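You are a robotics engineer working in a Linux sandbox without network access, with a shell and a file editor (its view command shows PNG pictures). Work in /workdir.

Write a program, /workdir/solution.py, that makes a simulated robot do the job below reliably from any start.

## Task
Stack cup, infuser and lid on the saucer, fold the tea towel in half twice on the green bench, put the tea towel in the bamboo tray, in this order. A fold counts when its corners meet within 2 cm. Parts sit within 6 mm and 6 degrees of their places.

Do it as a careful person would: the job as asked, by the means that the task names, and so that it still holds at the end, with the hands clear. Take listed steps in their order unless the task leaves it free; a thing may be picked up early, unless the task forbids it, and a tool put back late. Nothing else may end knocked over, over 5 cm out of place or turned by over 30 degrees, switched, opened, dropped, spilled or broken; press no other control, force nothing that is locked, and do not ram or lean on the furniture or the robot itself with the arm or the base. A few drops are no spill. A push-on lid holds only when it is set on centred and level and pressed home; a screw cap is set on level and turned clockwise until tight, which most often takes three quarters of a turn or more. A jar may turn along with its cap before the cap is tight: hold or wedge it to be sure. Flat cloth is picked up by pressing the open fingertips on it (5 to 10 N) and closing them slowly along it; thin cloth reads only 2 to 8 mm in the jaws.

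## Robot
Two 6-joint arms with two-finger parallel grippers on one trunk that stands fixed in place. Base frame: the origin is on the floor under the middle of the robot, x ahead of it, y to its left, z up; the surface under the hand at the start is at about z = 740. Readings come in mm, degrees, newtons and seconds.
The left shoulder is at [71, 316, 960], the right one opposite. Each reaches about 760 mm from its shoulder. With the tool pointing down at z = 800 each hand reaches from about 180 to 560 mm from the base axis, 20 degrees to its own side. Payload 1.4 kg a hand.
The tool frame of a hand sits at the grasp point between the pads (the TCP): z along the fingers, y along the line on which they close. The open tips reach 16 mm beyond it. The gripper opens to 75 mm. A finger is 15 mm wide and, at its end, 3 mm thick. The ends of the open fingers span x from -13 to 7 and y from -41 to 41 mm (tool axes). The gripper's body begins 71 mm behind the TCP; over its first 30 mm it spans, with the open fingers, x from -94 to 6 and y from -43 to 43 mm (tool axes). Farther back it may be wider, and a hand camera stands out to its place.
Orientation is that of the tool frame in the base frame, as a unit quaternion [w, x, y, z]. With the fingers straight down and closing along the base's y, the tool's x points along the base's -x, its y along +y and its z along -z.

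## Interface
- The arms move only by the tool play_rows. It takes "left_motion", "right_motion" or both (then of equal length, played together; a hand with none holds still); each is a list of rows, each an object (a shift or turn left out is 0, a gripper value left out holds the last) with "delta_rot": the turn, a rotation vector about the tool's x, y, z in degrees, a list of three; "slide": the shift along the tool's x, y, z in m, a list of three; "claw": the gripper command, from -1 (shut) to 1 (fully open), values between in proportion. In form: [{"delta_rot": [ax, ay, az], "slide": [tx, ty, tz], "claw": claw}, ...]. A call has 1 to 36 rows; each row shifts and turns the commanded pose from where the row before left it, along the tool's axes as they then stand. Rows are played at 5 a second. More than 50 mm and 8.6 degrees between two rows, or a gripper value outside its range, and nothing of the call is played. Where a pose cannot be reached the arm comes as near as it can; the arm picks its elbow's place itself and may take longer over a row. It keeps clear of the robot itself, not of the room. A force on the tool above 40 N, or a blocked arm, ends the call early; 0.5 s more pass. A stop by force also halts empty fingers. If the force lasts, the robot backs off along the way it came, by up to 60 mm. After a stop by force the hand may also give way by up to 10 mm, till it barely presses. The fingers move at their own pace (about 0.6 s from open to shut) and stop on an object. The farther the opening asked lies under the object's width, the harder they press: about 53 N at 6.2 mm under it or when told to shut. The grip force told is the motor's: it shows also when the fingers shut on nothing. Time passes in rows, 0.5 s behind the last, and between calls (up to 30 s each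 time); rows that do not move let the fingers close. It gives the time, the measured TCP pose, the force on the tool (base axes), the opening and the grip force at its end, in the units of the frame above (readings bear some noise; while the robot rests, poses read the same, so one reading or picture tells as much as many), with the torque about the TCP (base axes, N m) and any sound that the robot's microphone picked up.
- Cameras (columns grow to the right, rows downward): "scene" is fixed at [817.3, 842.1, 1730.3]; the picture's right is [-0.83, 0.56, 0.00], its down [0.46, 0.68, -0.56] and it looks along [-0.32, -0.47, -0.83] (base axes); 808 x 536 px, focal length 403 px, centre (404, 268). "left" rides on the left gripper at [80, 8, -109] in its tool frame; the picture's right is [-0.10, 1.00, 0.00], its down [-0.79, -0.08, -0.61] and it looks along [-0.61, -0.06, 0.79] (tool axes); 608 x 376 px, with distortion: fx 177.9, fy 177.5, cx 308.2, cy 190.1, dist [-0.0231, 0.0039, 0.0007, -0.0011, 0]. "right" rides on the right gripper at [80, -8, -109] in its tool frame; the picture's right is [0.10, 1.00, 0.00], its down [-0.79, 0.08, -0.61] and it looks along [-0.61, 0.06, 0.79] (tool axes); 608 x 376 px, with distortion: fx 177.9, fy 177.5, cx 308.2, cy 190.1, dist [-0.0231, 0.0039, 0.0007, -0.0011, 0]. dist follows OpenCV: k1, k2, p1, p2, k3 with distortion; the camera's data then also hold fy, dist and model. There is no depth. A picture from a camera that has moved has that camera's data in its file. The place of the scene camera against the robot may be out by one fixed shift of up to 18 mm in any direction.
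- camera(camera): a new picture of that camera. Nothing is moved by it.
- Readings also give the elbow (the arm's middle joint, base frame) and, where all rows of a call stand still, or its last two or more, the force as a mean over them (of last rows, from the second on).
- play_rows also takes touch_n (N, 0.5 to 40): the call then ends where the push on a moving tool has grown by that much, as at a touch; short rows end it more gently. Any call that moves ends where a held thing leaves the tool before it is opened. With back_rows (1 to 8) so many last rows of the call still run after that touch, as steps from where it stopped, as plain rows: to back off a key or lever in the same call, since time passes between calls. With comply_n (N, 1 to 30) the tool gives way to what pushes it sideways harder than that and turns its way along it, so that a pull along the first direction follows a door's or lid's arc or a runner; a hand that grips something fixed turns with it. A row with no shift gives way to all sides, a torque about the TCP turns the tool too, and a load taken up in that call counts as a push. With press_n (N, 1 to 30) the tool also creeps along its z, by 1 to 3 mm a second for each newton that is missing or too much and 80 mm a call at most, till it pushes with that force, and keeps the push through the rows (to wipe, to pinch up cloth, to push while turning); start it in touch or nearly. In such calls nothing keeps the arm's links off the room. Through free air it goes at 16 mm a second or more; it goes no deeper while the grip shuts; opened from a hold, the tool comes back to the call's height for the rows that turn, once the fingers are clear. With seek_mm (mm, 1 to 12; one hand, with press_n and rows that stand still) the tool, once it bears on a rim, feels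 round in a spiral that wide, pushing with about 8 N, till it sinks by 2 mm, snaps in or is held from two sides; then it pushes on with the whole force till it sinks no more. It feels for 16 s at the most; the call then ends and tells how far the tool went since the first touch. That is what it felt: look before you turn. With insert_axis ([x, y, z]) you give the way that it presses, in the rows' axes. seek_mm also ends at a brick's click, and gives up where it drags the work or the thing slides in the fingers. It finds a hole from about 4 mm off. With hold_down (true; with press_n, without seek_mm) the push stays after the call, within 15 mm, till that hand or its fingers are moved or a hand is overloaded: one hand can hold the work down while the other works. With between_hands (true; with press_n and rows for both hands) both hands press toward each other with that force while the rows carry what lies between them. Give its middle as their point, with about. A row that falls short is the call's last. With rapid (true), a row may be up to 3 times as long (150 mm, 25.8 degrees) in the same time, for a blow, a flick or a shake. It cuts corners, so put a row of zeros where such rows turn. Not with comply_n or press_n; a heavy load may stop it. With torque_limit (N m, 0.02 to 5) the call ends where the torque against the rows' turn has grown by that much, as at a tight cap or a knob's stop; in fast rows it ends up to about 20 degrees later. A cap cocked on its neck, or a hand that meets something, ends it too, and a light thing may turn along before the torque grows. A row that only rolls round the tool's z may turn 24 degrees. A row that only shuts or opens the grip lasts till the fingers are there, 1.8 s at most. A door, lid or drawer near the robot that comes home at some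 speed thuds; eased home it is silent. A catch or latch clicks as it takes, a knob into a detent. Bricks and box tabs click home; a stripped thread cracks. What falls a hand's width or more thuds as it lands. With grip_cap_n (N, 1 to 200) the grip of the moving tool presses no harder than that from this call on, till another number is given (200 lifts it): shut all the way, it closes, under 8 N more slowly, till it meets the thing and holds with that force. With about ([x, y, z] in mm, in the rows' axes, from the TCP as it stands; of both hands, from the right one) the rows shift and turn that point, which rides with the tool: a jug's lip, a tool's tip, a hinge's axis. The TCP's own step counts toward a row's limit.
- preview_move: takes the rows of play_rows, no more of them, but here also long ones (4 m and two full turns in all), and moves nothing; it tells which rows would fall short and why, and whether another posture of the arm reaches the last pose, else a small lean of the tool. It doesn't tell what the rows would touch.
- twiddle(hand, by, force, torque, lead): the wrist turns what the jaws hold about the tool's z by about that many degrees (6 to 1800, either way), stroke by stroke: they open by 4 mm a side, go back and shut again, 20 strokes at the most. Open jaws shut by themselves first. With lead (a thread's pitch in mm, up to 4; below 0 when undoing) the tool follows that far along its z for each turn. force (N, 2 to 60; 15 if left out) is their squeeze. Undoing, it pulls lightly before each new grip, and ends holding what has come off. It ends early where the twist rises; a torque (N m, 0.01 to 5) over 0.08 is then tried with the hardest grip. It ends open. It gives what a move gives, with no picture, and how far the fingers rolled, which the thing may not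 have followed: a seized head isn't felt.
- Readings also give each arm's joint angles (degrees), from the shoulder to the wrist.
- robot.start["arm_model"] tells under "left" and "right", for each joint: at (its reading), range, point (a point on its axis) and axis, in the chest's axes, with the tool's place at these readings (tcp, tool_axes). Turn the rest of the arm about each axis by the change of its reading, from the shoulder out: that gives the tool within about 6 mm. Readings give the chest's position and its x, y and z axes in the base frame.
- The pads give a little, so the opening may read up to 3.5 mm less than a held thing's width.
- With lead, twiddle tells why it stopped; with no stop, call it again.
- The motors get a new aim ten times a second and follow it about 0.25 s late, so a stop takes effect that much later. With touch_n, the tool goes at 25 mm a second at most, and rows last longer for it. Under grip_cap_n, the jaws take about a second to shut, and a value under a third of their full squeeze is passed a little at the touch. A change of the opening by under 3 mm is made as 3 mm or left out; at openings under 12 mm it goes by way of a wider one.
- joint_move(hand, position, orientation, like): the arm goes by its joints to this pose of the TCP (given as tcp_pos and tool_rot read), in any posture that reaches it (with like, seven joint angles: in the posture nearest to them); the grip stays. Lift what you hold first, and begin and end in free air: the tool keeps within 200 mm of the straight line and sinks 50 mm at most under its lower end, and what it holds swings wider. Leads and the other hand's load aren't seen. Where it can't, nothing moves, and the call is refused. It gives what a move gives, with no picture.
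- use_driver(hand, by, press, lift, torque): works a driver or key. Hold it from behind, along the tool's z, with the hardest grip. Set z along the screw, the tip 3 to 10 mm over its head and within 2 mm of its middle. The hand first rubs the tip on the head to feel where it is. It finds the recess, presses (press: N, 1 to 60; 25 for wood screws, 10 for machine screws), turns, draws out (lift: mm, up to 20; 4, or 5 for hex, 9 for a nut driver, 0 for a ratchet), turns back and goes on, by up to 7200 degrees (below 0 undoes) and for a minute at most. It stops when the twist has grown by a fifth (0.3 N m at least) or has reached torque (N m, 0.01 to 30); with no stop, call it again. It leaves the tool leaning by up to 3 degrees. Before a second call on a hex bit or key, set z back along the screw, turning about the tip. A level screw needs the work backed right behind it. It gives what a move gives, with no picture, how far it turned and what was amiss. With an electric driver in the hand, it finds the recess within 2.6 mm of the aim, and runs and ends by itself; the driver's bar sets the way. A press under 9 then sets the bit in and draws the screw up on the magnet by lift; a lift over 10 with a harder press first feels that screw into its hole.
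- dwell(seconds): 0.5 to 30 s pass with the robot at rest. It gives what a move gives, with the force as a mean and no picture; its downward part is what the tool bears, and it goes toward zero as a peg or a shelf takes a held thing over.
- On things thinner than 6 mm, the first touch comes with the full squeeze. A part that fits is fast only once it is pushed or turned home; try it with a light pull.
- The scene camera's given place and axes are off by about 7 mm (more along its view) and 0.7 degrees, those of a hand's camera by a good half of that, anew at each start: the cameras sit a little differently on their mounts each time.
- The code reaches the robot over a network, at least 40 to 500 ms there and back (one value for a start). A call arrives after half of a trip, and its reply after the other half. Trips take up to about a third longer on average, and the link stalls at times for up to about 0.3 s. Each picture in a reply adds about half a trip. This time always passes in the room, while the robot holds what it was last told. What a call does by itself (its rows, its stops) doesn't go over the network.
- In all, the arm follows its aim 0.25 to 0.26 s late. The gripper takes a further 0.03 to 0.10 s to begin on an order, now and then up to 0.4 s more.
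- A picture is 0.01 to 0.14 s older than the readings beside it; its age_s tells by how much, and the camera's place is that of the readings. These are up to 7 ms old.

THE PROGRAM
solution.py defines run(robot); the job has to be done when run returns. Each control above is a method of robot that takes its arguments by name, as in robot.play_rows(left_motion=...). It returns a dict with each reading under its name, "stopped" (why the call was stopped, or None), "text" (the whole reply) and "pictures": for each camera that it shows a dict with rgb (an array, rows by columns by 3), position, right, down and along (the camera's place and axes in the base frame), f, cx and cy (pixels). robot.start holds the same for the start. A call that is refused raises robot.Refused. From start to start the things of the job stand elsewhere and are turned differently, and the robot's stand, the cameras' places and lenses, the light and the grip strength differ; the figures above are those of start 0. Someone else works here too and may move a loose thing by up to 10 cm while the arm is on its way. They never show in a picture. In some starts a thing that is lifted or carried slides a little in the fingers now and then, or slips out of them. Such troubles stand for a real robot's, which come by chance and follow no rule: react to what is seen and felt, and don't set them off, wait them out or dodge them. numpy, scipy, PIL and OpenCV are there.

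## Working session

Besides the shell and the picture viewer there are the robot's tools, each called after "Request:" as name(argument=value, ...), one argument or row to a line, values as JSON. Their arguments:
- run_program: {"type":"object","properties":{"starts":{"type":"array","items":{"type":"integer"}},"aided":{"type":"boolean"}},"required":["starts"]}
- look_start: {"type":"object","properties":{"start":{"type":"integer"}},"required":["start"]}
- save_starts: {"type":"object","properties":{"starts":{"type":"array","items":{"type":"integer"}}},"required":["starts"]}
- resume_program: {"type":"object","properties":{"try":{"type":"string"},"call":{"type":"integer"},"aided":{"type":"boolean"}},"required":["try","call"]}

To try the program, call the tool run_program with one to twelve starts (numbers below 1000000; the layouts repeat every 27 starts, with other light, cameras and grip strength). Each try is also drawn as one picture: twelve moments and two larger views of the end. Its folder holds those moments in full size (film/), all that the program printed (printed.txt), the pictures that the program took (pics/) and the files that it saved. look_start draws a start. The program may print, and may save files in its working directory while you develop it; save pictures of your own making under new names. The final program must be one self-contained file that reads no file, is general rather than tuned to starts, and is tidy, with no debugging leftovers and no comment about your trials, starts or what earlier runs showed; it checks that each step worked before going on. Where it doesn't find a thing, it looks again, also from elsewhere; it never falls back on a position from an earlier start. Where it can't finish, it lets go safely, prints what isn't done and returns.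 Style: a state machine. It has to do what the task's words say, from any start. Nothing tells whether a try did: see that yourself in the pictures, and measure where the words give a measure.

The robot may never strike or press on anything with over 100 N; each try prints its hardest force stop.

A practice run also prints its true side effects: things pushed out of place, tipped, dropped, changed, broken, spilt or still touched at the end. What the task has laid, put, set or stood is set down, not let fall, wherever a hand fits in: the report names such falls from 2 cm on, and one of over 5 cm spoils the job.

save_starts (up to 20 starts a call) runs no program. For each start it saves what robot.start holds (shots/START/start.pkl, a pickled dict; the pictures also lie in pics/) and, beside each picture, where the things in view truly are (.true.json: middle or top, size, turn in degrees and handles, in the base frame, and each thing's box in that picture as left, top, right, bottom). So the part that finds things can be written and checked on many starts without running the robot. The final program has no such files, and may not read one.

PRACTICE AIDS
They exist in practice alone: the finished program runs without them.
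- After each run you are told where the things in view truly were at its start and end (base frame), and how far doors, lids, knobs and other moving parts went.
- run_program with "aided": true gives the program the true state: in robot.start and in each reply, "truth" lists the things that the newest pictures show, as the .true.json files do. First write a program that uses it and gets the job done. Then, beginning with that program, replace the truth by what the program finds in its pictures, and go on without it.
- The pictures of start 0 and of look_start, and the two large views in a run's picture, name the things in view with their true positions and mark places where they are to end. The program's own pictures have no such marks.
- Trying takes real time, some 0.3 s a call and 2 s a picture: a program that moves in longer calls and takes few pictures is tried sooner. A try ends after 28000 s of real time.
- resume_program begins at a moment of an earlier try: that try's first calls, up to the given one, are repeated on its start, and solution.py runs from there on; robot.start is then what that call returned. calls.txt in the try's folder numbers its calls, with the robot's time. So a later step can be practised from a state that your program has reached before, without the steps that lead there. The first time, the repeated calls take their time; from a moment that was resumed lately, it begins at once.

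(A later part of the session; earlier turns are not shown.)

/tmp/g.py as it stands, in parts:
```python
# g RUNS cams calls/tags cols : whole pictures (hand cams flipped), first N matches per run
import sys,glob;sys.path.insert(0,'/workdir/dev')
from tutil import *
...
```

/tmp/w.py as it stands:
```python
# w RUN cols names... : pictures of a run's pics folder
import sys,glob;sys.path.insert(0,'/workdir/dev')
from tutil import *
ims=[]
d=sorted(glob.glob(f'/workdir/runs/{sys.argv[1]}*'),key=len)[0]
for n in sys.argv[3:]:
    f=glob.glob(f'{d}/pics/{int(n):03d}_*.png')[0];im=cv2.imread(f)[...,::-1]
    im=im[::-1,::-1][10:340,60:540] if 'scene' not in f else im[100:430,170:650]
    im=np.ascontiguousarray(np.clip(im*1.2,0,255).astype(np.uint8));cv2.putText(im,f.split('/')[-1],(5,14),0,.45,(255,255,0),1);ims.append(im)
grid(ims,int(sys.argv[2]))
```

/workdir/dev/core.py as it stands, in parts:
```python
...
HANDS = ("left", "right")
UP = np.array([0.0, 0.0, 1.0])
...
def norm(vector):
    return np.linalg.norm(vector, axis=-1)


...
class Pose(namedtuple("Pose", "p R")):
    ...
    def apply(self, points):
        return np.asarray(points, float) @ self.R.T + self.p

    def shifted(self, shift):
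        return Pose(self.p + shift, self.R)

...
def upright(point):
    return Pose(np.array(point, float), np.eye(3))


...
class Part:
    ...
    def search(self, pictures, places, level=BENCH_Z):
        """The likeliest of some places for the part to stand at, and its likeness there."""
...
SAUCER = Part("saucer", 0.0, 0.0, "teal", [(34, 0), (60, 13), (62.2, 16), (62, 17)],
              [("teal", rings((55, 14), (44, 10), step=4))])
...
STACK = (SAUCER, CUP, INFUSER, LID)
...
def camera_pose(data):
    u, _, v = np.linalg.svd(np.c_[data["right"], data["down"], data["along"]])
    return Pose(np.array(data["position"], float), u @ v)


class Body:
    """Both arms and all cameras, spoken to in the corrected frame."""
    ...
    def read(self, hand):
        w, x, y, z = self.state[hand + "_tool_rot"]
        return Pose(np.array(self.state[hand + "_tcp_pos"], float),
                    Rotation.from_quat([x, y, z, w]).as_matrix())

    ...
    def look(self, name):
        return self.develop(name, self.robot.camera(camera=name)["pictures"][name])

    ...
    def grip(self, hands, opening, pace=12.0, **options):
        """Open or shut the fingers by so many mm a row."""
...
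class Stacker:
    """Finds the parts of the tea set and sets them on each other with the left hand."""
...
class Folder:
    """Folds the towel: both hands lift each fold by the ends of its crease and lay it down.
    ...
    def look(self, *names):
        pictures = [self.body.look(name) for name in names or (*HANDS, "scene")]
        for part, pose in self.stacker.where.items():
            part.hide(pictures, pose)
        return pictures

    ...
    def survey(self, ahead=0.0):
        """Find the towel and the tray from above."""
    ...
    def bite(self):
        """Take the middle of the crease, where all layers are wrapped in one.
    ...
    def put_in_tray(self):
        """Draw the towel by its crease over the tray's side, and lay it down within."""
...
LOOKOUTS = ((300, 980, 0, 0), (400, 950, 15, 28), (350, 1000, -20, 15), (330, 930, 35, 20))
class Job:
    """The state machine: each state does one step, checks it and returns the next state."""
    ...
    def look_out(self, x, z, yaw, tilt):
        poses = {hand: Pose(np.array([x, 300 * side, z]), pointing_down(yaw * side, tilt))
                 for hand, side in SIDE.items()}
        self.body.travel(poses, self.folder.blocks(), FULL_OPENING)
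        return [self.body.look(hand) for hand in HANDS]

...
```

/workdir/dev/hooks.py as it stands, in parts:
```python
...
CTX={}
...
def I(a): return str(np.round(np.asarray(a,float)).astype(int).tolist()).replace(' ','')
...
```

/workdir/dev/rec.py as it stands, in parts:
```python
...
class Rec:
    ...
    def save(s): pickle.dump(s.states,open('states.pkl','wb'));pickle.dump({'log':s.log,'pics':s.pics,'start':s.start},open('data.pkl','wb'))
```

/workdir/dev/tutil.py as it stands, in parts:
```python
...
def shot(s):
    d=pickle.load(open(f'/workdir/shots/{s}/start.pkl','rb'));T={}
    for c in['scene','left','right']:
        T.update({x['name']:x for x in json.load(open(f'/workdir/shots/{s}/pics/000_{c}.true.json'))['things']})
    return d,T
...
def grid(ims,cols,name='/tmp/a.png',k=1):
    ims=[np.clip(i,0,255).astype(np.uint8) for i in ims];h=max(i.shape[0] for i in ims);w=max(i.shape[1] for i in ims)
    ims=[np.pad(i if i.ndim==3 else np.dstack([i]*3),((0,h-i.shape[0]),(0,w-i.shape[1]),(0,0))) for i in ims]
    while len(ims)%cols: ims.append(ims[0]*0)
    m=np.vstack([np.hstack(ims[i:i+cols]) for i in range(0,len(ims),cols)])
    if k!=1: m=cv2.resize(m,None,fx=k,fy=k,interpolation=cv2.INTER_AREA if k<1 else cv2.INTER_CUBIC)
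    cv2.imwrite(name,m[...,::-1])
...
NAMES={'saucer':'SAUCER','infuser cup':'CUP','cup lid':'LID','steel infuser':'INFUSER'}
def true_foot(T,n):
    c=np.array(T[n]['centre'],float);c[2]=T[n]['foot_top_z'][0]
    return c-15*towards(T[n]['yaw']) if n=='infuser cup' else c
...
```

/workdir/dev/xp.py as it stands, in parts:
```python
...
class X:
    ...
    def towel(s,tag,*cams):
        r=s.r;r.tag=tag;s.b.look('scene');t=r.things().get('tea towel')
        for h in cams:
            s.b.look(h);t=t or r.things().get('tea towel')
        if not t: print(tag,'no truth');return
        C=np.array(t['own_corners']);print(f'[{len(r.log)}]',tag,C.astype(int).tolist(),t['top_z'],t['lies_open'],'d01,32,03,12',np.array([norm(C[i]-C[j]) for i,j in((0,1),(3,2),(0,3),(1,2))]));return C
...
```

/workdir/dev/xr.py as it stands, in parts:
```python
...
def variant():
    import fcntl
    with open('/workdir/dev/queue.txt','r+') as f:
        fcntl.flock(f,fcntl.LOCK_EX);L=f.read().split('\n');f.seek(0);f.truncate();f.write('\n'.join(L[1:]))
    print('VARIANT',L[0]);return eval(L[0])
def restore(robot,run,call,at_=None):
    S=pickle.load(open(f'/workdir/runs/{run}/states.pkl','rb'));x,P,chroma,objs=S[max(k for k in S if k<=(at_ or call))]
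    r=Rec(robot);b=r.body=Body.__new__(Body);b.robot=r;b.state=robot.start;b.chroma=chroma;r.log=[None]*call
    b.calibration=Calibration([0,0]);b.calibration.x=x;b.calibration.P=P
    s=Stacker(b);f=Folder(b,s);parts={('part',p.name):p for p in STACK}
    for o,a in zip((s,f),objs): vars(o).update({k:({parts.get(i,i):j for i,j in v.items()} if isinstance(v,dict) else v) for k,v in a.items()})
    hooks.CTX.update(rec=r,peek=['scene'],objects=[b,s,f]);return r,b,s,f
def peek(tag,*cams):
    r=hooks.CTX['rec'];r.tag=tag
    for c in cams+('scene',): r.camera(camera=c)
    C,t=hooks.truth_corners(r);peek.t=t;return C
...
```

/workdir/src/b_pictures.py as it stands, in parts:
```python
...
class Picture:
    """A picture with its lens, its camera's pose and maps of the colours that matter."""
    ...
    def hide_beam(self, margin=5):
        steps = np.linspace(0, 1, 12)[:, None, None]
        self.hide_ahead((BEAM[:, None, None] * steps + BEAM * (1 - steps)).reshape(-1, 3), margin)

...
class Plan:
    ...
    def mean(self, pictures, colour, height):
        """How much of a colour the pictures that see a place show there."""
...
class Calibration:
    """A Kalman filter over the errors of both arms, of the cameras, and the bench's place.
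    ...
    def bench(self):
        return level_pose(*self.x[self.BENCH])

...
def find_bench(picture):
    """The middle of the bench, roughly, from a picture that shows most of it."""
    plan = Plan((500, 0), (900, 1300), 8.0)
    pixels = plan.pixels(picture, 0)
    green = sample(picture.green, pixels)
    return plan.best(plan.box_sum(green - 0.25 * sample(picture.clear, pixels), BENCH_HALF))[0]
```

View /tmp/a.png

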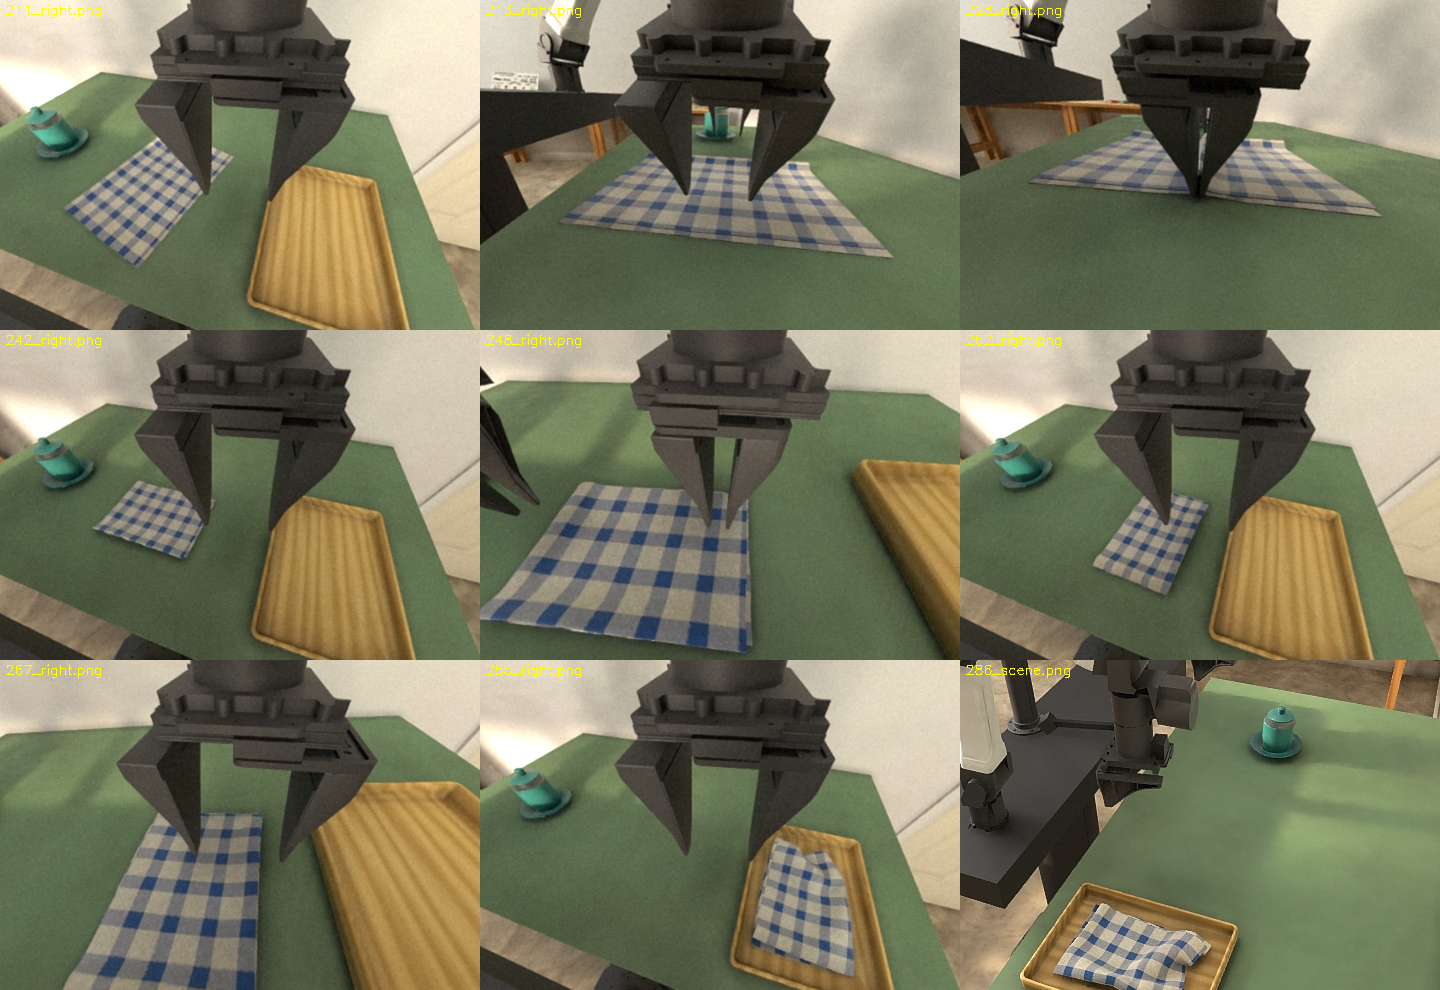

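```bash
cd /workdir; cat > /tmp/ends.py <<'E'
import sys,glob,json;sys.path.insert(0,'/workdir/dev')
from tutil import *
import core
ims=[]
for d in sorted(sum([glob.glob(f'/workdir/runs/{r}_start*') for r in sys.argv[1:]],[])):
    f=sorted(glob.glob(d+'/pics/*_right.png'))[-1];im=cv2.imread(f)[...,::-1][::-1,::-1]
    im=im[150:340,250:440]
    im=np.ascontiguousarray(np.clip(cv2.resize(im,None,fx=1.35,fy=1.35,interpolation=cv2.INTER_CUBIC)*1.2,0,255).astype(np.uint8));cv2.putText(im,d.split('start')[-1],(5,14),0,.5,(255,255,0),1);ims.append(im)
grid(ims,6)
E
python3 /tmp/ends.py 149 150; cat dev/hooks.py; cat /tmp/g.py; head -50 runs/146_start55/notes.txt | cut -c1-150 | head -5; grep -h -A1 -E "FOUND|END" runs/146_start55/notes.txt | cut -c1-250
```

```text
"""Development only: notes and truth."""
import numpy as np
CTX={}
def truth_corners(r):
    t=g=None
    for p in r.pics[::-1][:3]:
        T=p.get('truth')
        if not T: continue
        T={a['name']:a for a in (T['things'] if isinstance(T,dict) else T)}
        t=t or T.get('tea towel');g=g or T.get('green bench')
    if g: CTX['top']=np.array(g['top'],float)
    if t and 'top' in CTX: return r.body.calibration.bench.apply(np.array(t['own_corners'])-CTX['top']),t
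    return None,None
def I(a): return str(np.round(np.asarray(a,float)).astype(int).tolist()).replace(' ','')
def fmt(a):
    if isinstance(a,(float,np.floating)): return f'{a:.2f}'
    if hasattr(a,'corners'): return f'{I(a.middle[:2])} yaw {a.yaw:.1f} d{I(a.depths)} w{I(a.widths)}'
    if isinstance(a,(np.ndarray,list,tuple)):
        try: return str(np.round(np.asarray(a,float),1).tolist()).replace(' ','')
        except Exception: return str(a)
    return str(a)
def state(r,o=None):
    C,t=truth_corners(r)
    if C is None: return ''
    n=np.linalg.norm;gap=max(n(a-b) for a in C for b in C)
    if gap<120: s=f'GAP {gap:.1f} {I((C-C.mean(0)))} at {I(C.mean(0))}'
    elif n(C[0]-C[3])<120:
        e=C[2]-C[3]+C[1]-C[0];a=np.arctan2(e[1],e[0]);R=np.array([[np.cos(a),-np.sin(a),0],[np.sin(a),np.cos(a),0],[0,0,1]])
        s=f'HALF {I((C[0]-C[3])@R)} {I((C[1]-C[2])@R)} yaw {np.degrees(a):.1f} at {I(C[[3,2]])}'
    elif o is not None: s=f'err {I((o.corners-C)[:,:2])}'
    else: s=I(C)
    return f" || {s} top {t['top_z']}"
def pack(o):
    f=lambda k:('part',k.name) if hasattr(k,'seat') else k
    return {k:({f(a):b for a,b in v.items()} if isinstance(v,dict) else v) for k,v in vars(o).items() if k not in('body','stacker','folder','robot')}
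def note(*a):
    r=CTX.get('rec');tag=str(a[0])
    if r is not None: r.tag=tag.lstrip('!')
    if r is not None and 'objects' in CTX:
        import copy;b,*rest=CTX['objects']
        r.states[len(r.log)]=copy.deepcopy((b.calibration.x,b.calibration.P,b.chroma,[pack(o) for o in rest]),{id(p):p for p in CTX.get('keep',())})
    if CTX.get('quiet'): return
    if r is None: return print(*map(fmt,a))
    line=' '.join([f"[{len(r.log)} {r.last['t']:.0f}]",*map(fmt,a)])
    if tag[0]=='!' and CTX.get('peek'):
        for c in CTX.get('also',{}).get(r.tag,[])+CTX['peek']: r.camera(camera=c)
        line+=state(r) if r.tag!='station' else ' '+str(np.round(truth_corners(r)[0],1).tolist()).replace(' ','')
    elif tag in('towel','PINCHED'): line+=state(r,a[-1])
    open('notes.txt','a').write(line+'\n')
    if tag=='!FOUND' and a[1]==CTX.get('stop'): raise TimeoutError
    if tag.isupper() and not CTX.get('mute'): print(line if tag!='PINCHED' else ' '.join(line.split()[:5]))
# g RUNS cams calls/tags cols : whole pictures (hand cams flipped), first N matches per run
import sys,glob;sys.path.insert(0,'/workdir/dev')
from tutil import *
ims=[]
for run in sys.argv[1].split(','):
    d=pickle.load(open(sorted(glob.glob(f'/workdir/runs/{run}*/data.pkl'),key=len)[0],'rb'));n=0
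    for p in d['pics']:
        sel=sys.argv[3].split(',')
        if p['cam'][0] not in sys.argv[2] or not (p['tag'] in sel or str(p['call']) in sel): continue
        n+=1
        if len(sys.argv)>5 and n>int(sys.argv[5]): break
        im=np.clip(np.array(p['rgb'])*1.25,0,255).astype(np.uint8)
        im=im[::-1,::-1][30:350,90:520] if p['cam']!='scene' else im[130:450,190:620]
        im=np.ascontiguousarray(im)
        cv2.putText(im,f"{run} {p['cam'][0]}{p['call']} {p['tag']}",(5,14),0,.45,(255,255,0),1);ims.append(im)
grid(ims,int(sys.argv[4]))
[0 0] state find_parts
[9 6] state take_part
[10 6] grip cup [0.0,30.0,-1.0] 3.82
[13 11] measure cup 0.81 [1.0,0.1,0.0] 0.05
[15 12] measure cup 0.89 [0.1,-0.4,-0.2] 0.05
[160 156] !FOUND 0 [332,-53] yaw -1.6 d[310,308] w[459,459] || [[171,-275,741],[482,-286,741],[495,171,741],[181,179,743]] top 752.0
[161 156] state slide_towel
--
[179 174] !FOUND 0 [458,-54] yaw -1.5 d[318,315] w[456,457] || [[294,-275,741],[609,-287,741],[622,171,741],[307,178,743]] top 743.0
[180 174] state first_fold
--
[253 243] !FOUND 1 [410,-41] yaw -26.0 d[319,319] w[232,234] || HALF [0,10,2] [-2,9,2] yaw -26.5 at [[217,-76,741],[500,-217,741]] top 753.0
[254 243] state check_fold
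--
[301 305] !FOUND 2 [415,-35] yaw 1.6 d[157,155] w[227,232] || GAP 13.2 [[-7,4,-2],[2,3,2],[3,-4,0],[1,-3,0]] at [490,-150,744] top 755.0
[302 305] state check_fold
--
[320 328] !FOUND 2 [366,-150] yaw -6.0 d[224,228] w[160,160] || GAP 12.6 [[-3,-7,-2],[-3,4,2],[4,3,0],[2,1,0]] at [485,-92,744] top 755.0
[321 328] state check_fold
--
[338 353] !END || GAP 11.8 [[-6,1,-2],[-2,1,2],[5,-2,0],[3,-1,0]] at [462,-369,748] top 781.0
[339 353] state find_towel
--
[344 355] !FOUND 2 [345,-436] yaw -1.2 d[233,228] w[147,147] || GAP 11.8 [[-6,1,-2],[-2,1,2],[5,-2,0],[3,-1,0]] at [462,-369,748] top 781.0
[345 355] state check_tray
```

View /tmp/a.png

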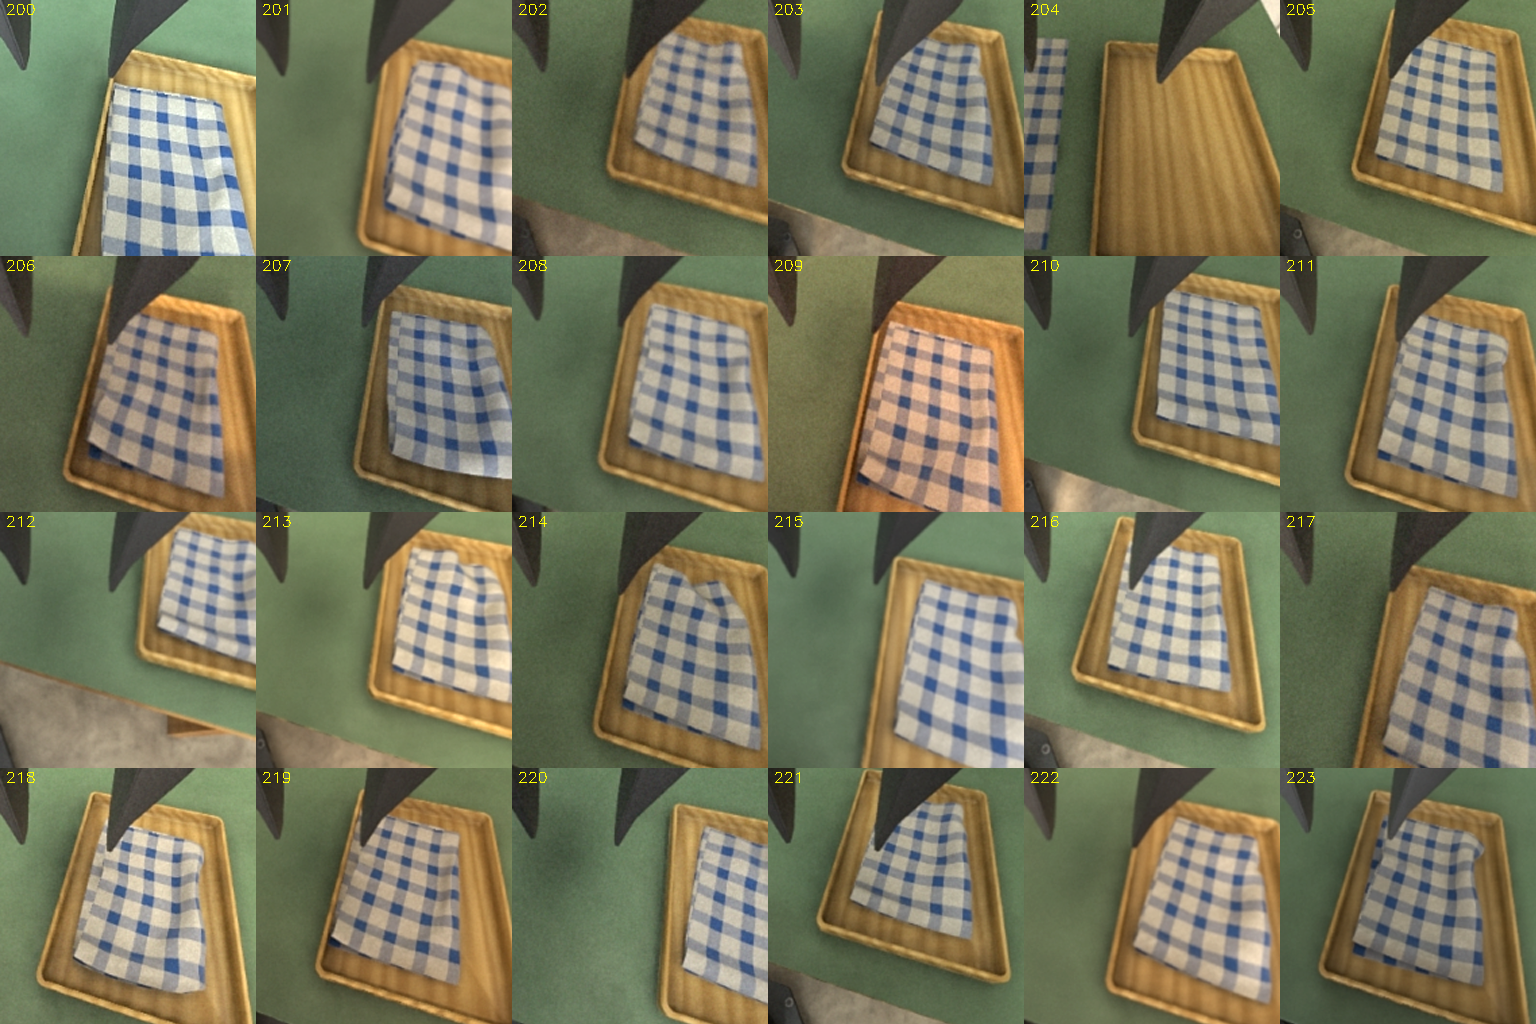

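```bash
cd /workdir; cat > /tmp/cs.py <<'E'
import sys,glob,re,numpy as np
for d in sorted(sum([glob.glob(f'/workdir/runs/{r}_start*') for r in sys.argv[1:]],[])):
    try: L=open(d+'/notes.txt').read().split('\n')
    except: continue
    P=open(d+'/printed.txt').read();v=re.search(r'VARIANT ?(.*)',P)
    out=[];prev=None
    for l in L:
        m=re.search(r'GAP ([\d.]+) (\S+) at (\S+) top (\S+)',l)
        if m and ('!FOUND' in l or '!END' in l or 'BITTEN' in l):
            tag=l.split()[2];C=np.array(eval(m[2]))
            if tag=='!FOUND' and prev=='!END': out.append('mid '+l.split()[4]+l.split()[7]+l.split()[8]);continue
            prev=tag
            if tag=='!BITTEN': out.append('w'+l.split()[3]);continue
            out.append(f"{m[1]:>4} x{C[:,0].tolist()} y{C[:,1].tolist()}".replace(', ',',')+(f' z{m[4][:3]}' if tag=='!END' else ''))
        elif 'BITTEN' in l: out.append('w'+l.split()[3])
        elif 'towed' in l: out.append(l.split()[3])
        elif ' tray ' in l: tray=l.split()[3]
    if out: print(d.split('/')[-1].replace('_start','_'),v[1] if v else '',' | '.join(out),tray)
E
python3 /tmp/cs.py 144 146 147; cat dev/xr.py | head -40; cat dev/rec.py
```

```text
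144_162 {} 13.4 x[-7,4,3,0] y[3,3,-4,-2] | 13.2 x[-4,-3,5,2] y[-7,4,3,0] | w8.90 | 14.6 x[-2,-4,4,3] y[0,-8,4,3] z774 [448,-320]
144_166 {} 14.7 x[-8,1,4,3] y[4,2,-4,-2] | 15.3 x[-4,-3,5,3] y[-8,2,4,3] | w3.20 | 11.9 x[-5,-1,4,2] y[-1,-5,4,3] z777 [393,-569]
144_170 {} 11.2 x[-6,2,3,2] y[4,1,-2,-2] | 12.0 x[-3,-1,3,2] y[-7,2,3,1] | w4.30 |  9.4 x[-5,0,3,2] y[3,0,-2,-1] z781 [388,-421]
144_171 {} 12.0 x[-5,-1,4,1] y[4,-1,-2,-1] | 11.2 x[-3,0,3,1] y[-5,0,4,1] | w4.10 | 13.9 x[-6,2,5,0] y[5,-1,-3,0] z776 [346,-371]
144_172 {} 19.3 x[-13,4,6,3] y[0,2,-3,0] | 18.7 x[-2,-2,3,0] y[-12,5,5,2] | w4.00 | 13.0 x[4,-8,1,3] y[-1,-1,0,1] z782 [446,-370]
144_175 {} 43.4 x[-15,11,4,0] y[25,-1,-14,-9] | 43.9 x[-26,2,15,9] y[-14,10,4,0] [443,-420]
144_181 {} 18.1 x[-12,3,5,3] y[3,2,-3,-1] | 18.4 x[-3,-2,4,1] y[-12,3,5,3] | w3.60 | 10.2 x[-4,-5,6,3] y[1,1,-1,0] z777 [396,-417]
144_183 {} 18.9 x[-12,2,6,4] y[3,4,-4,-2] | 18.5 x[-4,-3,5,3] y[-11,2,5,3] | w7.30 |  9.7 x[-2,-4,4,2] y[-5,2,2,2] z763 [440,-473]
144_185 {} 17.8 x[-9,2,5,3] y[5,2,-6,-1] | 17.1 x[-4,-3,6,0] y[-9,1,5,3] | w3.40 | 12.9 x[-3,-3,5,1] y[-6,-2,4,4] z779 [497,-524]
144_188 {} 14.5 x[-9,1,5,3] y[3,2,-3,-2] | 15.0 x[-2,-3,3,2] y[-9,2,5,2] | w4.30 | 12.2 x[-6,-1,6,1] y[0,-4,0,3] z777 [339,-468]
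146_54  19.2 x[-13,3,6,5] y[0,3,-2,0] | 19.5 x[-1,-3,3,1] y[-13,4,6,4] | w6.60 | 3.30 | 3.30 | 10.7 x[1,-5,3,0] y[-6,2,3,2] z765 | mid [455,-330]d[232,198]w[168,154] [449,-319]
146_55  13.2 x[-7,2,3,1] y[4,3,-4,-3] | 12.6 x[-3,-3,4,2] y[-7,4,3,1] | w4.00 | 3.70 | 3.70 | 11.8 x[-6,-2,5,3] y[1,1,-2,-1] z781 | mid [345,-436]d[233,228]w[147,147] [340,-422]
146_57  w5.20 | 5.20 | 5.20 [392,-368]
146_58  15.1 x[-9,0,5,4] y[3,2,-4,0] | 14.7 x[-3,-1,5,0] y[-8,1,4,4] | w9.00 | 8.80 | 9.00 | 19.9 x[-4,-2,4,1] y[0,-13,6,6] z766 | mid [398,-575]d[234,237]w[123,139] [392,-569]
146_60  18.4 x[-11,3,5,4] y[4,2,-5,-1] | 17.8 x[-5,-2,6,1] y[-10,4,4,3] | w3.90 | 3.40 | 3.40 | 11.0 x[0,-5,5,1] y[-3,-1,3,2] z766 | mid [403,-430]d[226,238]w[149,139] [400,-422]
146_64  16.7 x[-9,0,5,4] y[4,1,-5,1] | 15.8 x[-4,-1,5,0] y[-8,0,5,4] | w6.30 | 3.30 | 3.30 |  9.2 x[-1,-2,4,0] y[-5,1,2,3] z773 | mid [459,-374]d[196,182]w[143,141] [444,-367]
146_67  14.5 x[-6,0,4,2] y[5,0,-4,-1] | 13.9 x[-4,0,4,1] y[-6,0,4,2] | w4.40 | 4.20 | 4.20 | 11.8 x[-6,0,5,1] y[2,-2,-1,1] z782 | mid [451,-429]d[235,226]w[169,149] [442,-420]
146_69  17.6 x[-7,2,2,2] y[9,1,-6,-3] | 15.9 x[-8,-1,6,4] y[-6,2,2,2] | w7.40 | 3.10 | 3.10 | 15.0 x[-5,-5,5,5] y[-5,-1,6,0] z777 | mid [339,-429]d[223,224]w[156,132] [344,-416]
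146_72  13.8 x[-6,1,4,1] y[6,-3,-4,0] | 13.1 x[-5,2,3,-1] y[-6,1,4,1] | w4.00 | 4.00 | 4.00 | 12.4 x[-3,1,3,0] y[6,-4,-1,-1] z780 | mid [399,-488]d[228,234]w[150,142] [395,-470]
146_76  14.9 x[-9,1,5,2] y[2,2,-3,-1] | 14.1 x[-3,-1,3,2] y[-8,2,4,2] | w6.70 | 4.20 | 4.30 |  9.9 x[1,-4,2,2] y[-6,2,2,1] z762 | mid [378,-385]d[232,228]w[174,162] [382,-378]
146_78  14.7 x[-7,1,4,2] y[5,2,-4,-4] | 14.7 x[-4,-3,4,4] y[-7,1,4,2] | w3.80 | 3.50 | 3.50 | 11.6 x[0,-6,2,4] y[1,-2,-1,3] z782 | mid [448,-481]d[205,230]w[167,164] [447,-472]
147_100 s3 15.4 x[-9,0,5,3] y[3,0,-3,0] [391,-423]
147_104 s0 25.6 x[-7,2,3,1] y[10,2,-14,2] [498,-519]
147_81 s0 20.3 x[-13,1,7,5] y[3,2,-4,-1] [444,-320]
147_82 s3 12.4 x[-6,0,3,2] y[5,1,-4,-3] [338,-421]
147_83 s6 16.6 x[-7,-2,5,4] y[7,1,-5,-3] [396,-320]
147_84 s0 12.4 x[-6,3,2,1] y[5,1,-3,-2] [392,-371]
147_88 s3 14.7 x[-7,-2,5,3] y[4,-1,-4,0] [389,-321]
147_89 s6 13.4 x[-7,-1,4,3] y[4,-1,-3,0] [389,-421]
147_94 s3 15.0 x[-5,2,3,0] y[7,1,-5,-3] [444,-421]
147_99 s6 63.0 x[-22,4,12,7] y[28,2,-25,-5] [399,-469]
"""Resume experiments: queue.txt lines = dict(run=..., call=..., do='function', ...)"""
import sys,pickle,glob;sys.path.insert(0,'/workdir/dev')
from core import *
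import core,hooks,traceback
from rec import Rec
from hooks import I
def variant():
    import fcntl
    with open('/workdir/dev/queue.txt','r+') as f:
        fcntl.flock(f,fcntl.LOCK_EX);L=f.read().split('\n');f.seek(0);f.truncate();f.write('\n'.join(L[1:]))
    print('VARIANT',L[0]);return eval(L[0])
def restore(robot,run,call,at_=None):
    S=pickle.load(open(f'/workdir/runs/{run}/states.pkl','rb'));x,P,chroma,objs=S[max(k for k in S if k<=(at_ or call))]
    r=Rec(robot);b=r.body=Body.__new__(Body);b.robot=r;b.state=robot.start;b.chroma=chroma;r.log=[None]*call
    b.calibration=Calibration([0,0]);b.calibration.x=x;b.calibration.P=P
    s=Stacker(b);f=Folder(b,s);parts={('part',p.name):p for p in STACK}
    for o,a in zip((s,f),objs): vars(o).update({k:({parts.get(i,i):j for i,j in v.items()} if isinstance(v,dict) else v) for k,v in a.items()})
    hooks.CTX.update(rec=r,peek=['scene'],objects=[b,s,f]);return r,b,s,f
def peek(tag,*cams):
    r=hooks.CTX['rec'];r.tag=tag
    for c in cams+('scene',): r.camera(camera=c)
    C,t=hooks.truth_corners(r);peek.t=t;return C
def launch(robot,table):
    v=variant();r,b,s,f=restore(robot,v.pop('run'),v.pop('call'),v.pop('at',None))
    try: table[v.pop('do')](b,f,**v)
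    except Exception: traceback.print_exc(file=sys.stdout)
    r.save()
"""Recorder proxy for experiments."""
import pickle,time,numpy as np
class Rec:
    def __init__(s,robot):
        s.r=robot;s.start=robot.start;s.Refused=robot.Refused;s.log=[];s.pics=[];s.last=robot.start;s.tag='';s.truth=robot.start.get('truth');s.t0=time.time();s.body=None;s.states={};s.cap=1e9
    def __getattr__(s,name):
        f=getattr(s.r,name)
        def g(**k):
            if s.last['t']>s.cap: raise TimeoutError('CAP')
            r=f(**k)
            if 'truth' in r: s.truth=r['truth']
            if 't' in r: s.last=r
            s.log.append((name,k,{a:b for a,b in r.items() if a!='pictures'},s.tag))
            if name=='camera':
                c=k['camera'];p=dict(r['pictures'][c]);p.update(cam=c,tag=s.tag,call=len(s.log),truth=r.get('truth'),state={a:b for a,b in s.last.items() if a not in('pictures','truth')})
                if s.body is not None: p['x']=s.body.calibration.x.copy();p['P']=s.body.calibration.P.copy();p['chroma']=dict(s.body.chroma)
                s.pics.append(p)
            return r
        return g
    def things(s):
        t=s.truth;t=t['things'] if isinstance(t,dict) and 'things' in t else t
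        return {x['name']:x for x in t}
    def show(s,tag,*hands):
        r=s.last;o=f"[{len(s.log)}] {tag} t={r['t']} real={time.time()-s.t0:.0f}"
        for h in hands: o+=f" | {h[0]} {s.body.pose(h).p.round(1)} F={r[h+'_wrist_force']} w={r[h+'_width']} g={r[h+'_grasp_force']}"
        print(o,r['stopped'] or '')
    def save(s): pickle.dump(s.states,open('states.pkl','wb'));pickle.dump({'log':s.log,'pics':s.pics,'start':s.start},open('data.pkl','wb'))
```

```bash
cd /workdir; for s in 55 72 54 60; do echo == $s; grep -E "off |down|before release|SEATED|grip " runs/146_start$s/notes.txt | grep -v "at grip" | cut -c1-110; done; python3 /tmp/w.py 150_start213 3 027 033 036 056 062 065 107 122 211
```

```text
== 55
[10 6] grip cup [0.0,30.0,-1.0] 3.82
[29 32] off [-0.4,0.6,0.3]
[30 33] down [1.0,0.7,13.2] [0.8,-0.3,-0.4]
[31 34] down [-0.5,0.0,1.8] [-0.4,-1.2,1.8]
[32 35] down [-1.1,-0.3,-0.2] [-0.3,-1.3,5.6]
[33 35] before release [-1.4,0.3,6.2]
[36 39] SEATED cup [-0.4,2.8,1.0] 0.27
[37 39] grip infuser [0.0,0.0,0.0] 0.00
[57 59] off [0.5,0.5,-8.5]
[58 61] down [-0.6,-0.8,43.3] [2.5,0.3,0.1]
[59 62] down [-0.3,-0.3,29.9] [2.5,1.6,-0.7]
[60 64] down [0.6,0.0,16.7] [-0.6,0.0,1.2]
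[61 65] down [-0.1,0.1,1.2] [-0.4,0.2,1.4]
[62 66] down [-0.2,0.6,-0.9] [2.8,0.5,9.8]
[63 66] before release [3.3,1.3,25.3]
[66 70] SEATED infuser [-1.4,4.5,-0.2] 1.25
[67 70] grip infuser [0.0,0.0,0.0] 0.00
[85 86] off [0.8,0.5,0.1]
[86 87] down [0.2,-0.5,44.5] [-2.0,-0.1,0.3]
[87 88] down [1.4,-0.1,30.5] [0.1,-0.8,0.2]
[88 90] down [-0.4,0.2,15.3] [-1.3,0.5,0.9]
[89 91] down [-0.1,0.2,0.7] [-0.3,0.6,0.4]
[90 92] down [-0.1,0.8,-1.0] [0.6,1.3,6.4]
[91 92] before release [3.2,1.8,25.2]
[94 96] SEATED infuser [0.8,4.1,-0.2] 1.64
[95 96] grip lid [36.0,0.0,0.0] 21.60
[116 118] off [-1.6,-0.6,2.0]
[120 121] off [-0.8,-0.0,0.1]
[121 122] down [0.7,0.9,6.9] [-0.2,0.1,0.3]
[122 124] down [0.8,-0.1,0.6] [-1.7,-0.1,-0.7]
[123 124] down [-0.7,0.2,-1.6] [-0.2,-0.1,0.8]
[124 124] before release [-0.3,0.4,50.2]
[127 129] SEATED lid [-4.3,2.1,0.8] 0.41
[128 129] grip lid [0.0,0.0,0.0] 0.00
[148 146] off [-0.2,-0.6,1.2]
[149 148] down [0.2,0.4,5.6] [-0.1,-0.2,0.2]
[150 148] down [-0.6,0.1,2.2] [0.9,0.4,-0.5]
[151 149] down [0.7,-0.3,-1.4] [-1.1,0.7,4.5]
[152 149] before release [0.9,-0.2,50.0]
[155 154] SEATED lid [-2.6,2.2,0.9] 0.11
== 72
[10 7] grip cup [0.0,15.0,-1.0] 2.51
[28 32] off [0.9,-1.5,-0.7]
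[30 34] off [-0.3,-1.8,0.4]
[33 37] off [0.2,0.0,0.2]
[34 39] down [-0.8,-1.2,12.5] [-1.8,0.5,-1.3]
[35 40] down [0.9,-0.4,1.6] [-1.6,0.8,-0.2]
[36 42] down [0.9,-0.4,-0.2] [0.2,-0.6,3.2]
[37 42] before release [0.6,-0.4,5.3]
[40 48] SEATED cup [1.3,-1.2,1.0] 0.54
[41 48] grip infuser [48.0,0.0,0.0] 28.80
[63 77] off [-0.2,-1.3,-0.6]
[66 80] off [-0.4,0.3,0.6]
[67 82] down [0.2,-0.6,45.5] [-0.5,0.2,0.7]
[68 83] down [1.3,0.6,29.4] [0.3,0.2,0.4]
[69 85] down [-0.6,-0.2,15.5] [0.5,-0.5,0.7]
[70 86] down [0.2,-0.9,0.8] [-0.2,0.4,1.0]
[71 88] down [1.2,0.4,-1.3] [-1.0,-0.5,3.2]
[72 88] before release [2.0,-0.1,27.0]
[75 92] SEATED infuser [3.4,-3.0,0.4] 0.36
[76 92] grip lid [48.0,-15.0,0.0] 47.56
[99 122] off [-0.2,0.7,1.4]
[100 124] down [0.3,-1.0,7.9] [-0.4,-0.1,0.2]
[101 125] down [0.2,-0.5,1.1] [-0.5,0.5,1.3]
[102 126] down [2.1,-1.1,-1.6] [-3.0,0.5,0.7]
[103 126] before release [2.2,-1.0,50.3]
[106 131] SEATED lid [2.9,-1.9,0.9] 0.11
== 54
[10 7] grip cup [0.0,0.0,-1.0] 1.02
[25 22] grip cup [0.0,0.0,-1.0] 1.00
[46 46] off [0.9,-1.4,-0.1]
[48 48] off [-0.7,-1.3,0.4]
[51 51] off [0.0,0.3,1.0]
[52 52] down [-1.0,0.5,13.6] [1.0,0.5,-1.7]
[53 54] down [-1.3,-0.2,2.1] [-1.1,-0.2,-2.1]
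[54 55] down [-1.0,-0.2,-0.7] [-3.6,-0.8,3.2]
[55 55] before release [-1.9,-0.3,4.9]
[58 59] SEATED cup [-0.8,-0.4,1.0] 0.77
[59 59] grip infuser [6.0,0.0,0.0] 3.60
[79 83] off [-0.0,-0.7,-0.9]
[80 84] down [1.1,0.6,43.3] [-4.4,-2.3,-1.0]
[81 86] down [-0.7,-1.5,29.7] [-4.4,-1.7,-0.7]
[82 87] down [0.8,-0.1,15.4] [-1.0,-0.1,0.9]
[83 89] down [0.5,0.3,1.9] [0.2,0.1,0.9]
[84 90] down [0.1,-0.5,-0.4] [-2.7,-0.8,4.8]
[85 90] before release [4.1,0.7,25.9]
[88 95] SEATED infuser [-0.6,-0.8,0.6] 0.78
[89 95] grip lid [45.0,0.0,0.0] 27.00
[110 120] off [0.5,1.0,-0.4]
[111 121] down [-0.4,0.3,6.9] [-0.5,-0.6,1.1]
[112 122] down [-0.9,0.0,1.1] [0.2,-0.1,1.5]
[113 123] down [3.0,0.3,-0.3] [-3.0,-0.8,2.6]
[114 123] before release [3.3,0.5,51.9]
[117 128] SEATED lid [1.7,0.5,0.2] 0.27
== 60
[10 6] grip cup [0.0,0.0,-1.0] 1.22
[29 24] off [-0.1,-0.5,1.5]
[30 25] down [1.3,-0.5,12.8] [0.8,-0.2,-0.4]
[31 26] down [0.7,-0.5,2.2] [-0.3,-0.1,-0.3]
[32 27] down [-0.7,-0.1,-0.9] [-2.2,-1.2,9.8]
[33 27] before release [-1.2,-0.4,4.7]
[36 31] SEATED cup [-1.1,-0.2,0.9] 0.25
[37 31] grip infuser [36.0,0.0,0.0] 28.71
[58 53] off [-0.4,-0.5,0.6]
[59 55] down [0.4,-0.8,45.4] [0.5,0.3,0.3]
[60 56] down [-1.0,-1.8,27.8] [-3.2,-0.1,-0.2]
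[61 57] down [-0.1,2.7,17.0] [0.4,0.2,1.5]
[62 58] down [-0.9,-1.6,0.3] [-1.5,0.2,-0.3]
[63 59] down [1.7,1.4,-1.4] [-2.3,-0.8,6.0]
[64 59] before release [1.7,1.5,26.8]
[67 63] SEATED infuser [1.5,1.5,-0.3] 0.53
[68 63] grip lid [33.0,0.0,0.0] 19.80
[90 85] off [-0.6,-0.9,-0.8]
[91 86] down [0.3,0.1,5.9] [-3.1,-0.2,-1.6]
[92 87] down [2.3,-0.2,3.5] [-1.8,-0.2,3.4]
[93 88] down [2.7,1.5,-0.1] [0.2,-0.2,8.8]
[94 88] before release [1.3,0.5,52.7]
[97 92] SEATED lid [1.7,0.1,0.1] 1.03
```

View /tmp/a.png

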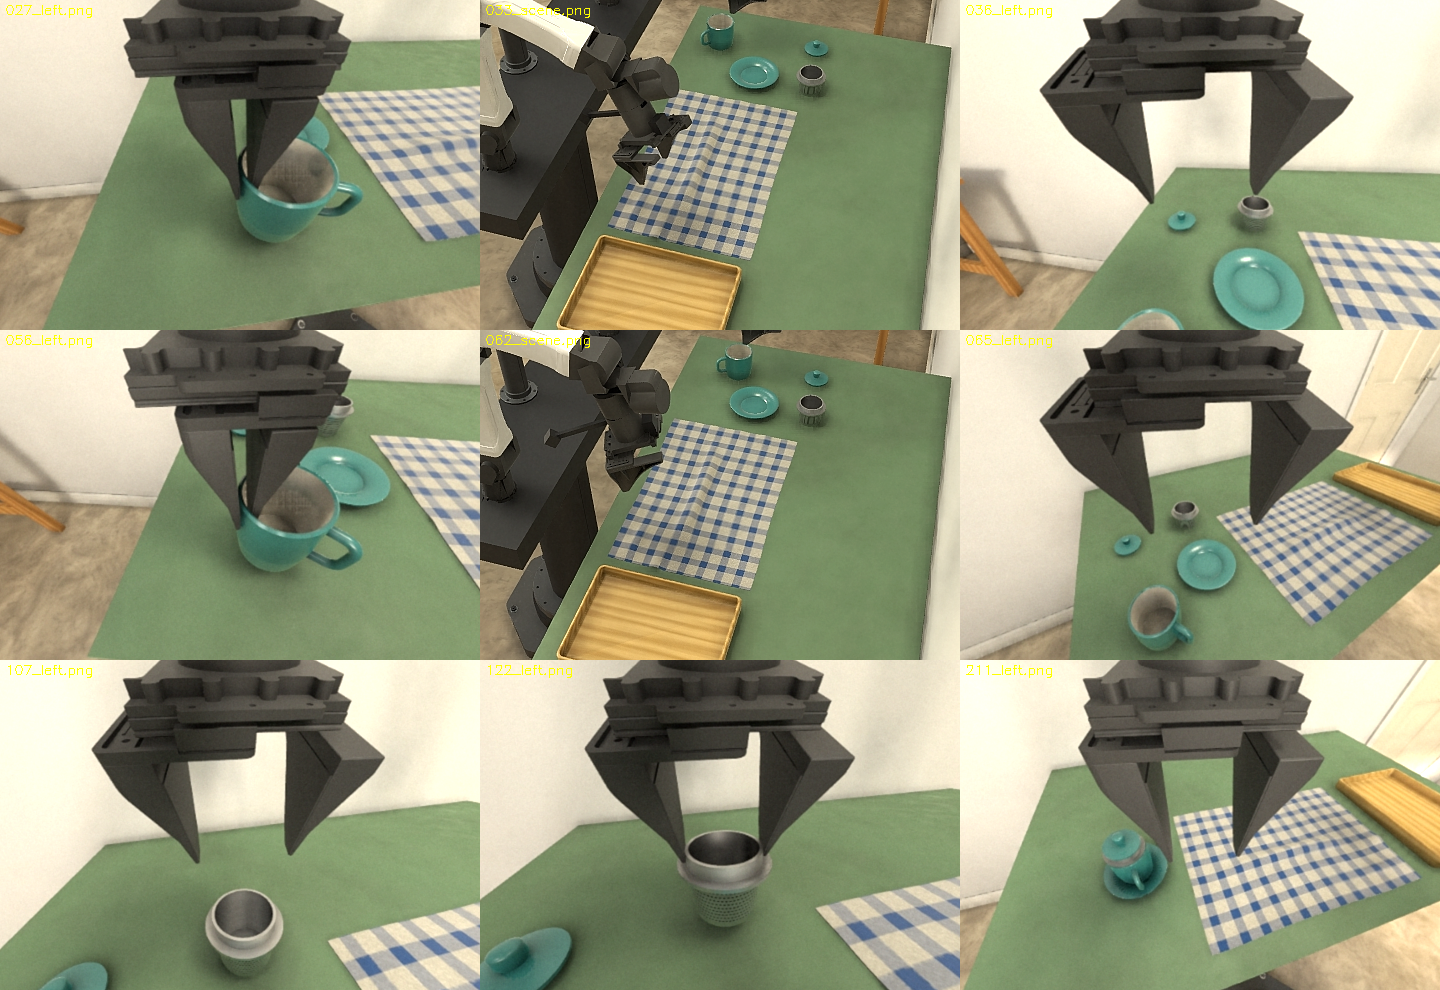

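```bash
cd /workdir; cat runs/150_start219/pics/000_scene.json | head -c 900; echo; grep -n "def shot" -A12 dev/tutil.py; for s in 213 214 219 200; do f=$(ls -d runs/1[45]?_start$s); echo $f; tail -26 $f/calls.txt | awk '{printf "%s:%s:%s ", $1,$2,substr($4,1,3)}'; echo; done
cat > dev/x13.py <<'E'
"""Carry experiments from the moment before the bite."""
from xr import *
import os,json
from tutil import true_foot,NAMES,shot
def setup(robot,run,call):
    if os.path.exists(f'/workdir/runs/{run}/states.pkl'): return restore(robot,run,call)
    n=int(run.split('start')[-1]);file=f'/tmp/cal_{run}.pkl'
    r=Rec(robot);b=r.body=Body.__new__(Body);b.robot=r;b.state=robot.start;b.chroma={}
    s=Stacker(b);f=Folder(b,s);hooks.CTX.update(rec=r,peek=['scene'],mute=True)
    if os.path.exists(file):
        b.calibration=Calibration([0,0]);b.calibration.x,b.calibration.P,b.chroma,f.towel,f.tray,c=pickle.load(open(file,'rb'));f.confirmed=True
    else:
        d=json.load(open(f'/workdir/runs/{run}/pics/000_scene.json'));d['rgb']=cv2.imread(f'/workdir/runs/{run}/pics/000_scene.png')[...,::-1].copy()
        sc=Picture(d,camera_pose(d));sc.hide_beam();b.calibration=Calibration(find_bench(sc))
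        b.grip(HANDS,75,30.)
        for c in('scene','left','right'): b.look(c)
    T=shot(n%27)[1];s.where[SAUCER]=upright(b.calibration.bench.apply(true_foot(T,'saucer')-T['green bench']['top']))
    for p in STACK[1:]: s.where[p]=s.where[SAUCER].shifted(p.seat*UP)
    s.stacked=4;f.size=np.array([312.,457]);f.folds=2;f.crease=np.array([0,-1.,0])
    if not os.path.exists(file):
        j=Job.__new__(Job);j.body,j.stacker,j.folder=b,s,f
        j.look_out(*LOOKOUTS[1]);f.survey();pickle.dump((b.calibration.x,b.calibration.P,b.chroma,f.towel,f.tray,0),open(file,'wb'));f.confirmed=True
    return r,b,s,f
def show(tag,*cams):
    C=peek(tag,*cams);r=hooks.CTX['rec']
    if C is None: return print(tag,'no truth')
    gap=max(norm(a-b) for a in C for b in C);m=C.mean(0)
    print(f"{tag} w{r.last['right_width']} gap {gap:.1f} x{I(C[:,0]-m[0])} y{I(C[:,1]-m[1])} z{I(C[:,2]-740)} at {I(m[:2])} top {peek.t['top_z']-740:.0f}")
def base(b,f,**k):
    for a,v in k.items(): setattr(core,a,v)
    show('before');f.bite();show('bitten','right','left');f.put_in_tray();show('end','right');print('tray',I(f.tray.middle))
def run(robot):
    import importlib,x14
    v=variant();r,b,s,f=setup(robot,v.pop('run'),v.pop('call',0));hooks.CTX['peek']=None
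    do=v.pop('do')
    try: (globals().get(do) or getattr(x14,do))(b,f,**v)
    except Exception: traceback.print_exc(file=sys.stdout)
    r.save()
E
echo "" > dev/x14.py
cat > solution.py <<'E'
import sys;sys.path.insert(0,'/workdir/dev')
from x13 import run
E
echo "dict(run='150_start219',do='base')" > dev/queue.txt
```

```text
{"position": [743.9, 832.6, 1699.0], "right": [-0.906, 0.4233, 0.0], "down": [0.3389, 0.7253, -0.5992], "along": [-0.2536, -0.5429, -0.8006], "f": 421.5, "cx": 404.0, "cy": 268.0, "age_s": 0.088}
9:def shot(s):
10-    d=pickle.load(open(f'/workdir/shots/{s}/start.pkl','rb'));T={}
11-    for c in['scene','left','right']:
12-        T.update({x['name']:x for x in json.load(open(f'/workdir/shots/{s}/pics/000_{c}.true.json'))['things']})
13-    return d,T
14-def tr(r):
15-    t=r['truth'] if isinstance(r,dict) and 'truth' in r else r;t=t['things'] if isinstance(t,dict) and 'things' in t else t
16-    return {x['name']:x for x in t}
17-def grid(ims,cols,name='/tmp/a.png',k=1):
18-    ims=[np.clip(i,0,255).astype(np.uint8) for i in ims];h=max(i.shape[0] for i in ims);w=max(i.shape[1] for i in ims)
19-    ims=[np.pad(i if i.ndim==3 else np.dstack([i]*3),((0,h-i.shape[0]),(0,w-i.shape[1]),(0,0))) for i in ims]
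20-    while len(ims)%cols: ims.append(ims[0]*0)
21-    m=np.vstack([np.hstack(ims[i:i+cols]) for i in range(0,len(ims),cols)])
runs/150_start213
336:306.7:pla 337:307.9:pla 338:308.0:pre 339:310.9:pla 340:311.0:cam 341:311.2:cam 342:311.3:cam 343:311.6:pre 344:313.5:pla 345:313.6:cam 346:313.7:cam 347:313.9:cam 348:315.0:pla 349:316.0:pla 350:317.8:pla 351:326.8:pla 352:329.4:pla 353:332.4:pla 354:334.1:pla 355:335.3:pla 356:336.5:pla 357:336.6:pre 358:338.6:pla 359:338.7:cam 360:338.9:cam 361:339.0:cam 
runs/150_start214
230:274.1:pla 231:274.3:cam 232:274.7:cam 233:275.1:cam 234:275.6:pre 235:277.5:pla 236:277.8:cam 237:278.2:cam 238:278.7:cam 239:280.0:pla 240:281.0:pla 241:282.0:pla 242:282.9:pla 243:284.1:pla 244:286.1:pla 245:295.3:pla 246:298.1:pla 247:301.5:pla 248:303.3:pla 249:304.7:pla 250:306.1:pla 251:306.3:pre 252:308.4:pla 253:308.6:cam 254:309.0:cam 255:309.4:cam 
runs/150_start219
215:264.6:pla 216:264.9:cam 217:265.4:cam 218:265.8:cam 219:266.4:pre 220:268.2:pla 221:268.5:cam 222:268.9:cam 223:269.4:cam 224:270.8:pla 225:271.9:pla 226:272.9:pla 227:273.8:pla 228:275.0:pla 229:277.0:pla 230:281.4:pla 231:284.0:pla 232:287.4:pla 233:289.4:pla 234:290.8:pla 235:292.2:pla 236:292.5:pre 237:294.5:pla 238:294.8:cam 239:295.3:cam 240:295.8:cam 
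runs/149_start200
237:244.6:pla 238:244.7:pre 239:247.8:pla 240:247.9:cam 241:248.2:cam 242:248.4:cam 243:248.8:pre 244:250.4:pla 245:250.6:cam 246:250.8:cam 247:251.1:cam 248:252.3:pla 249:253.2:pla 250:254.2:pla 251:256.1:pla 252:265.1:pla 253:268.2:pla 254:271.3:pla 255:274.0:pla 256:275.2:pla 257:276.5:pla 258:276.7:pre 259:278.6:pla 260:278.7:cam 261:279.0:cam 262:279.3:cam 
```

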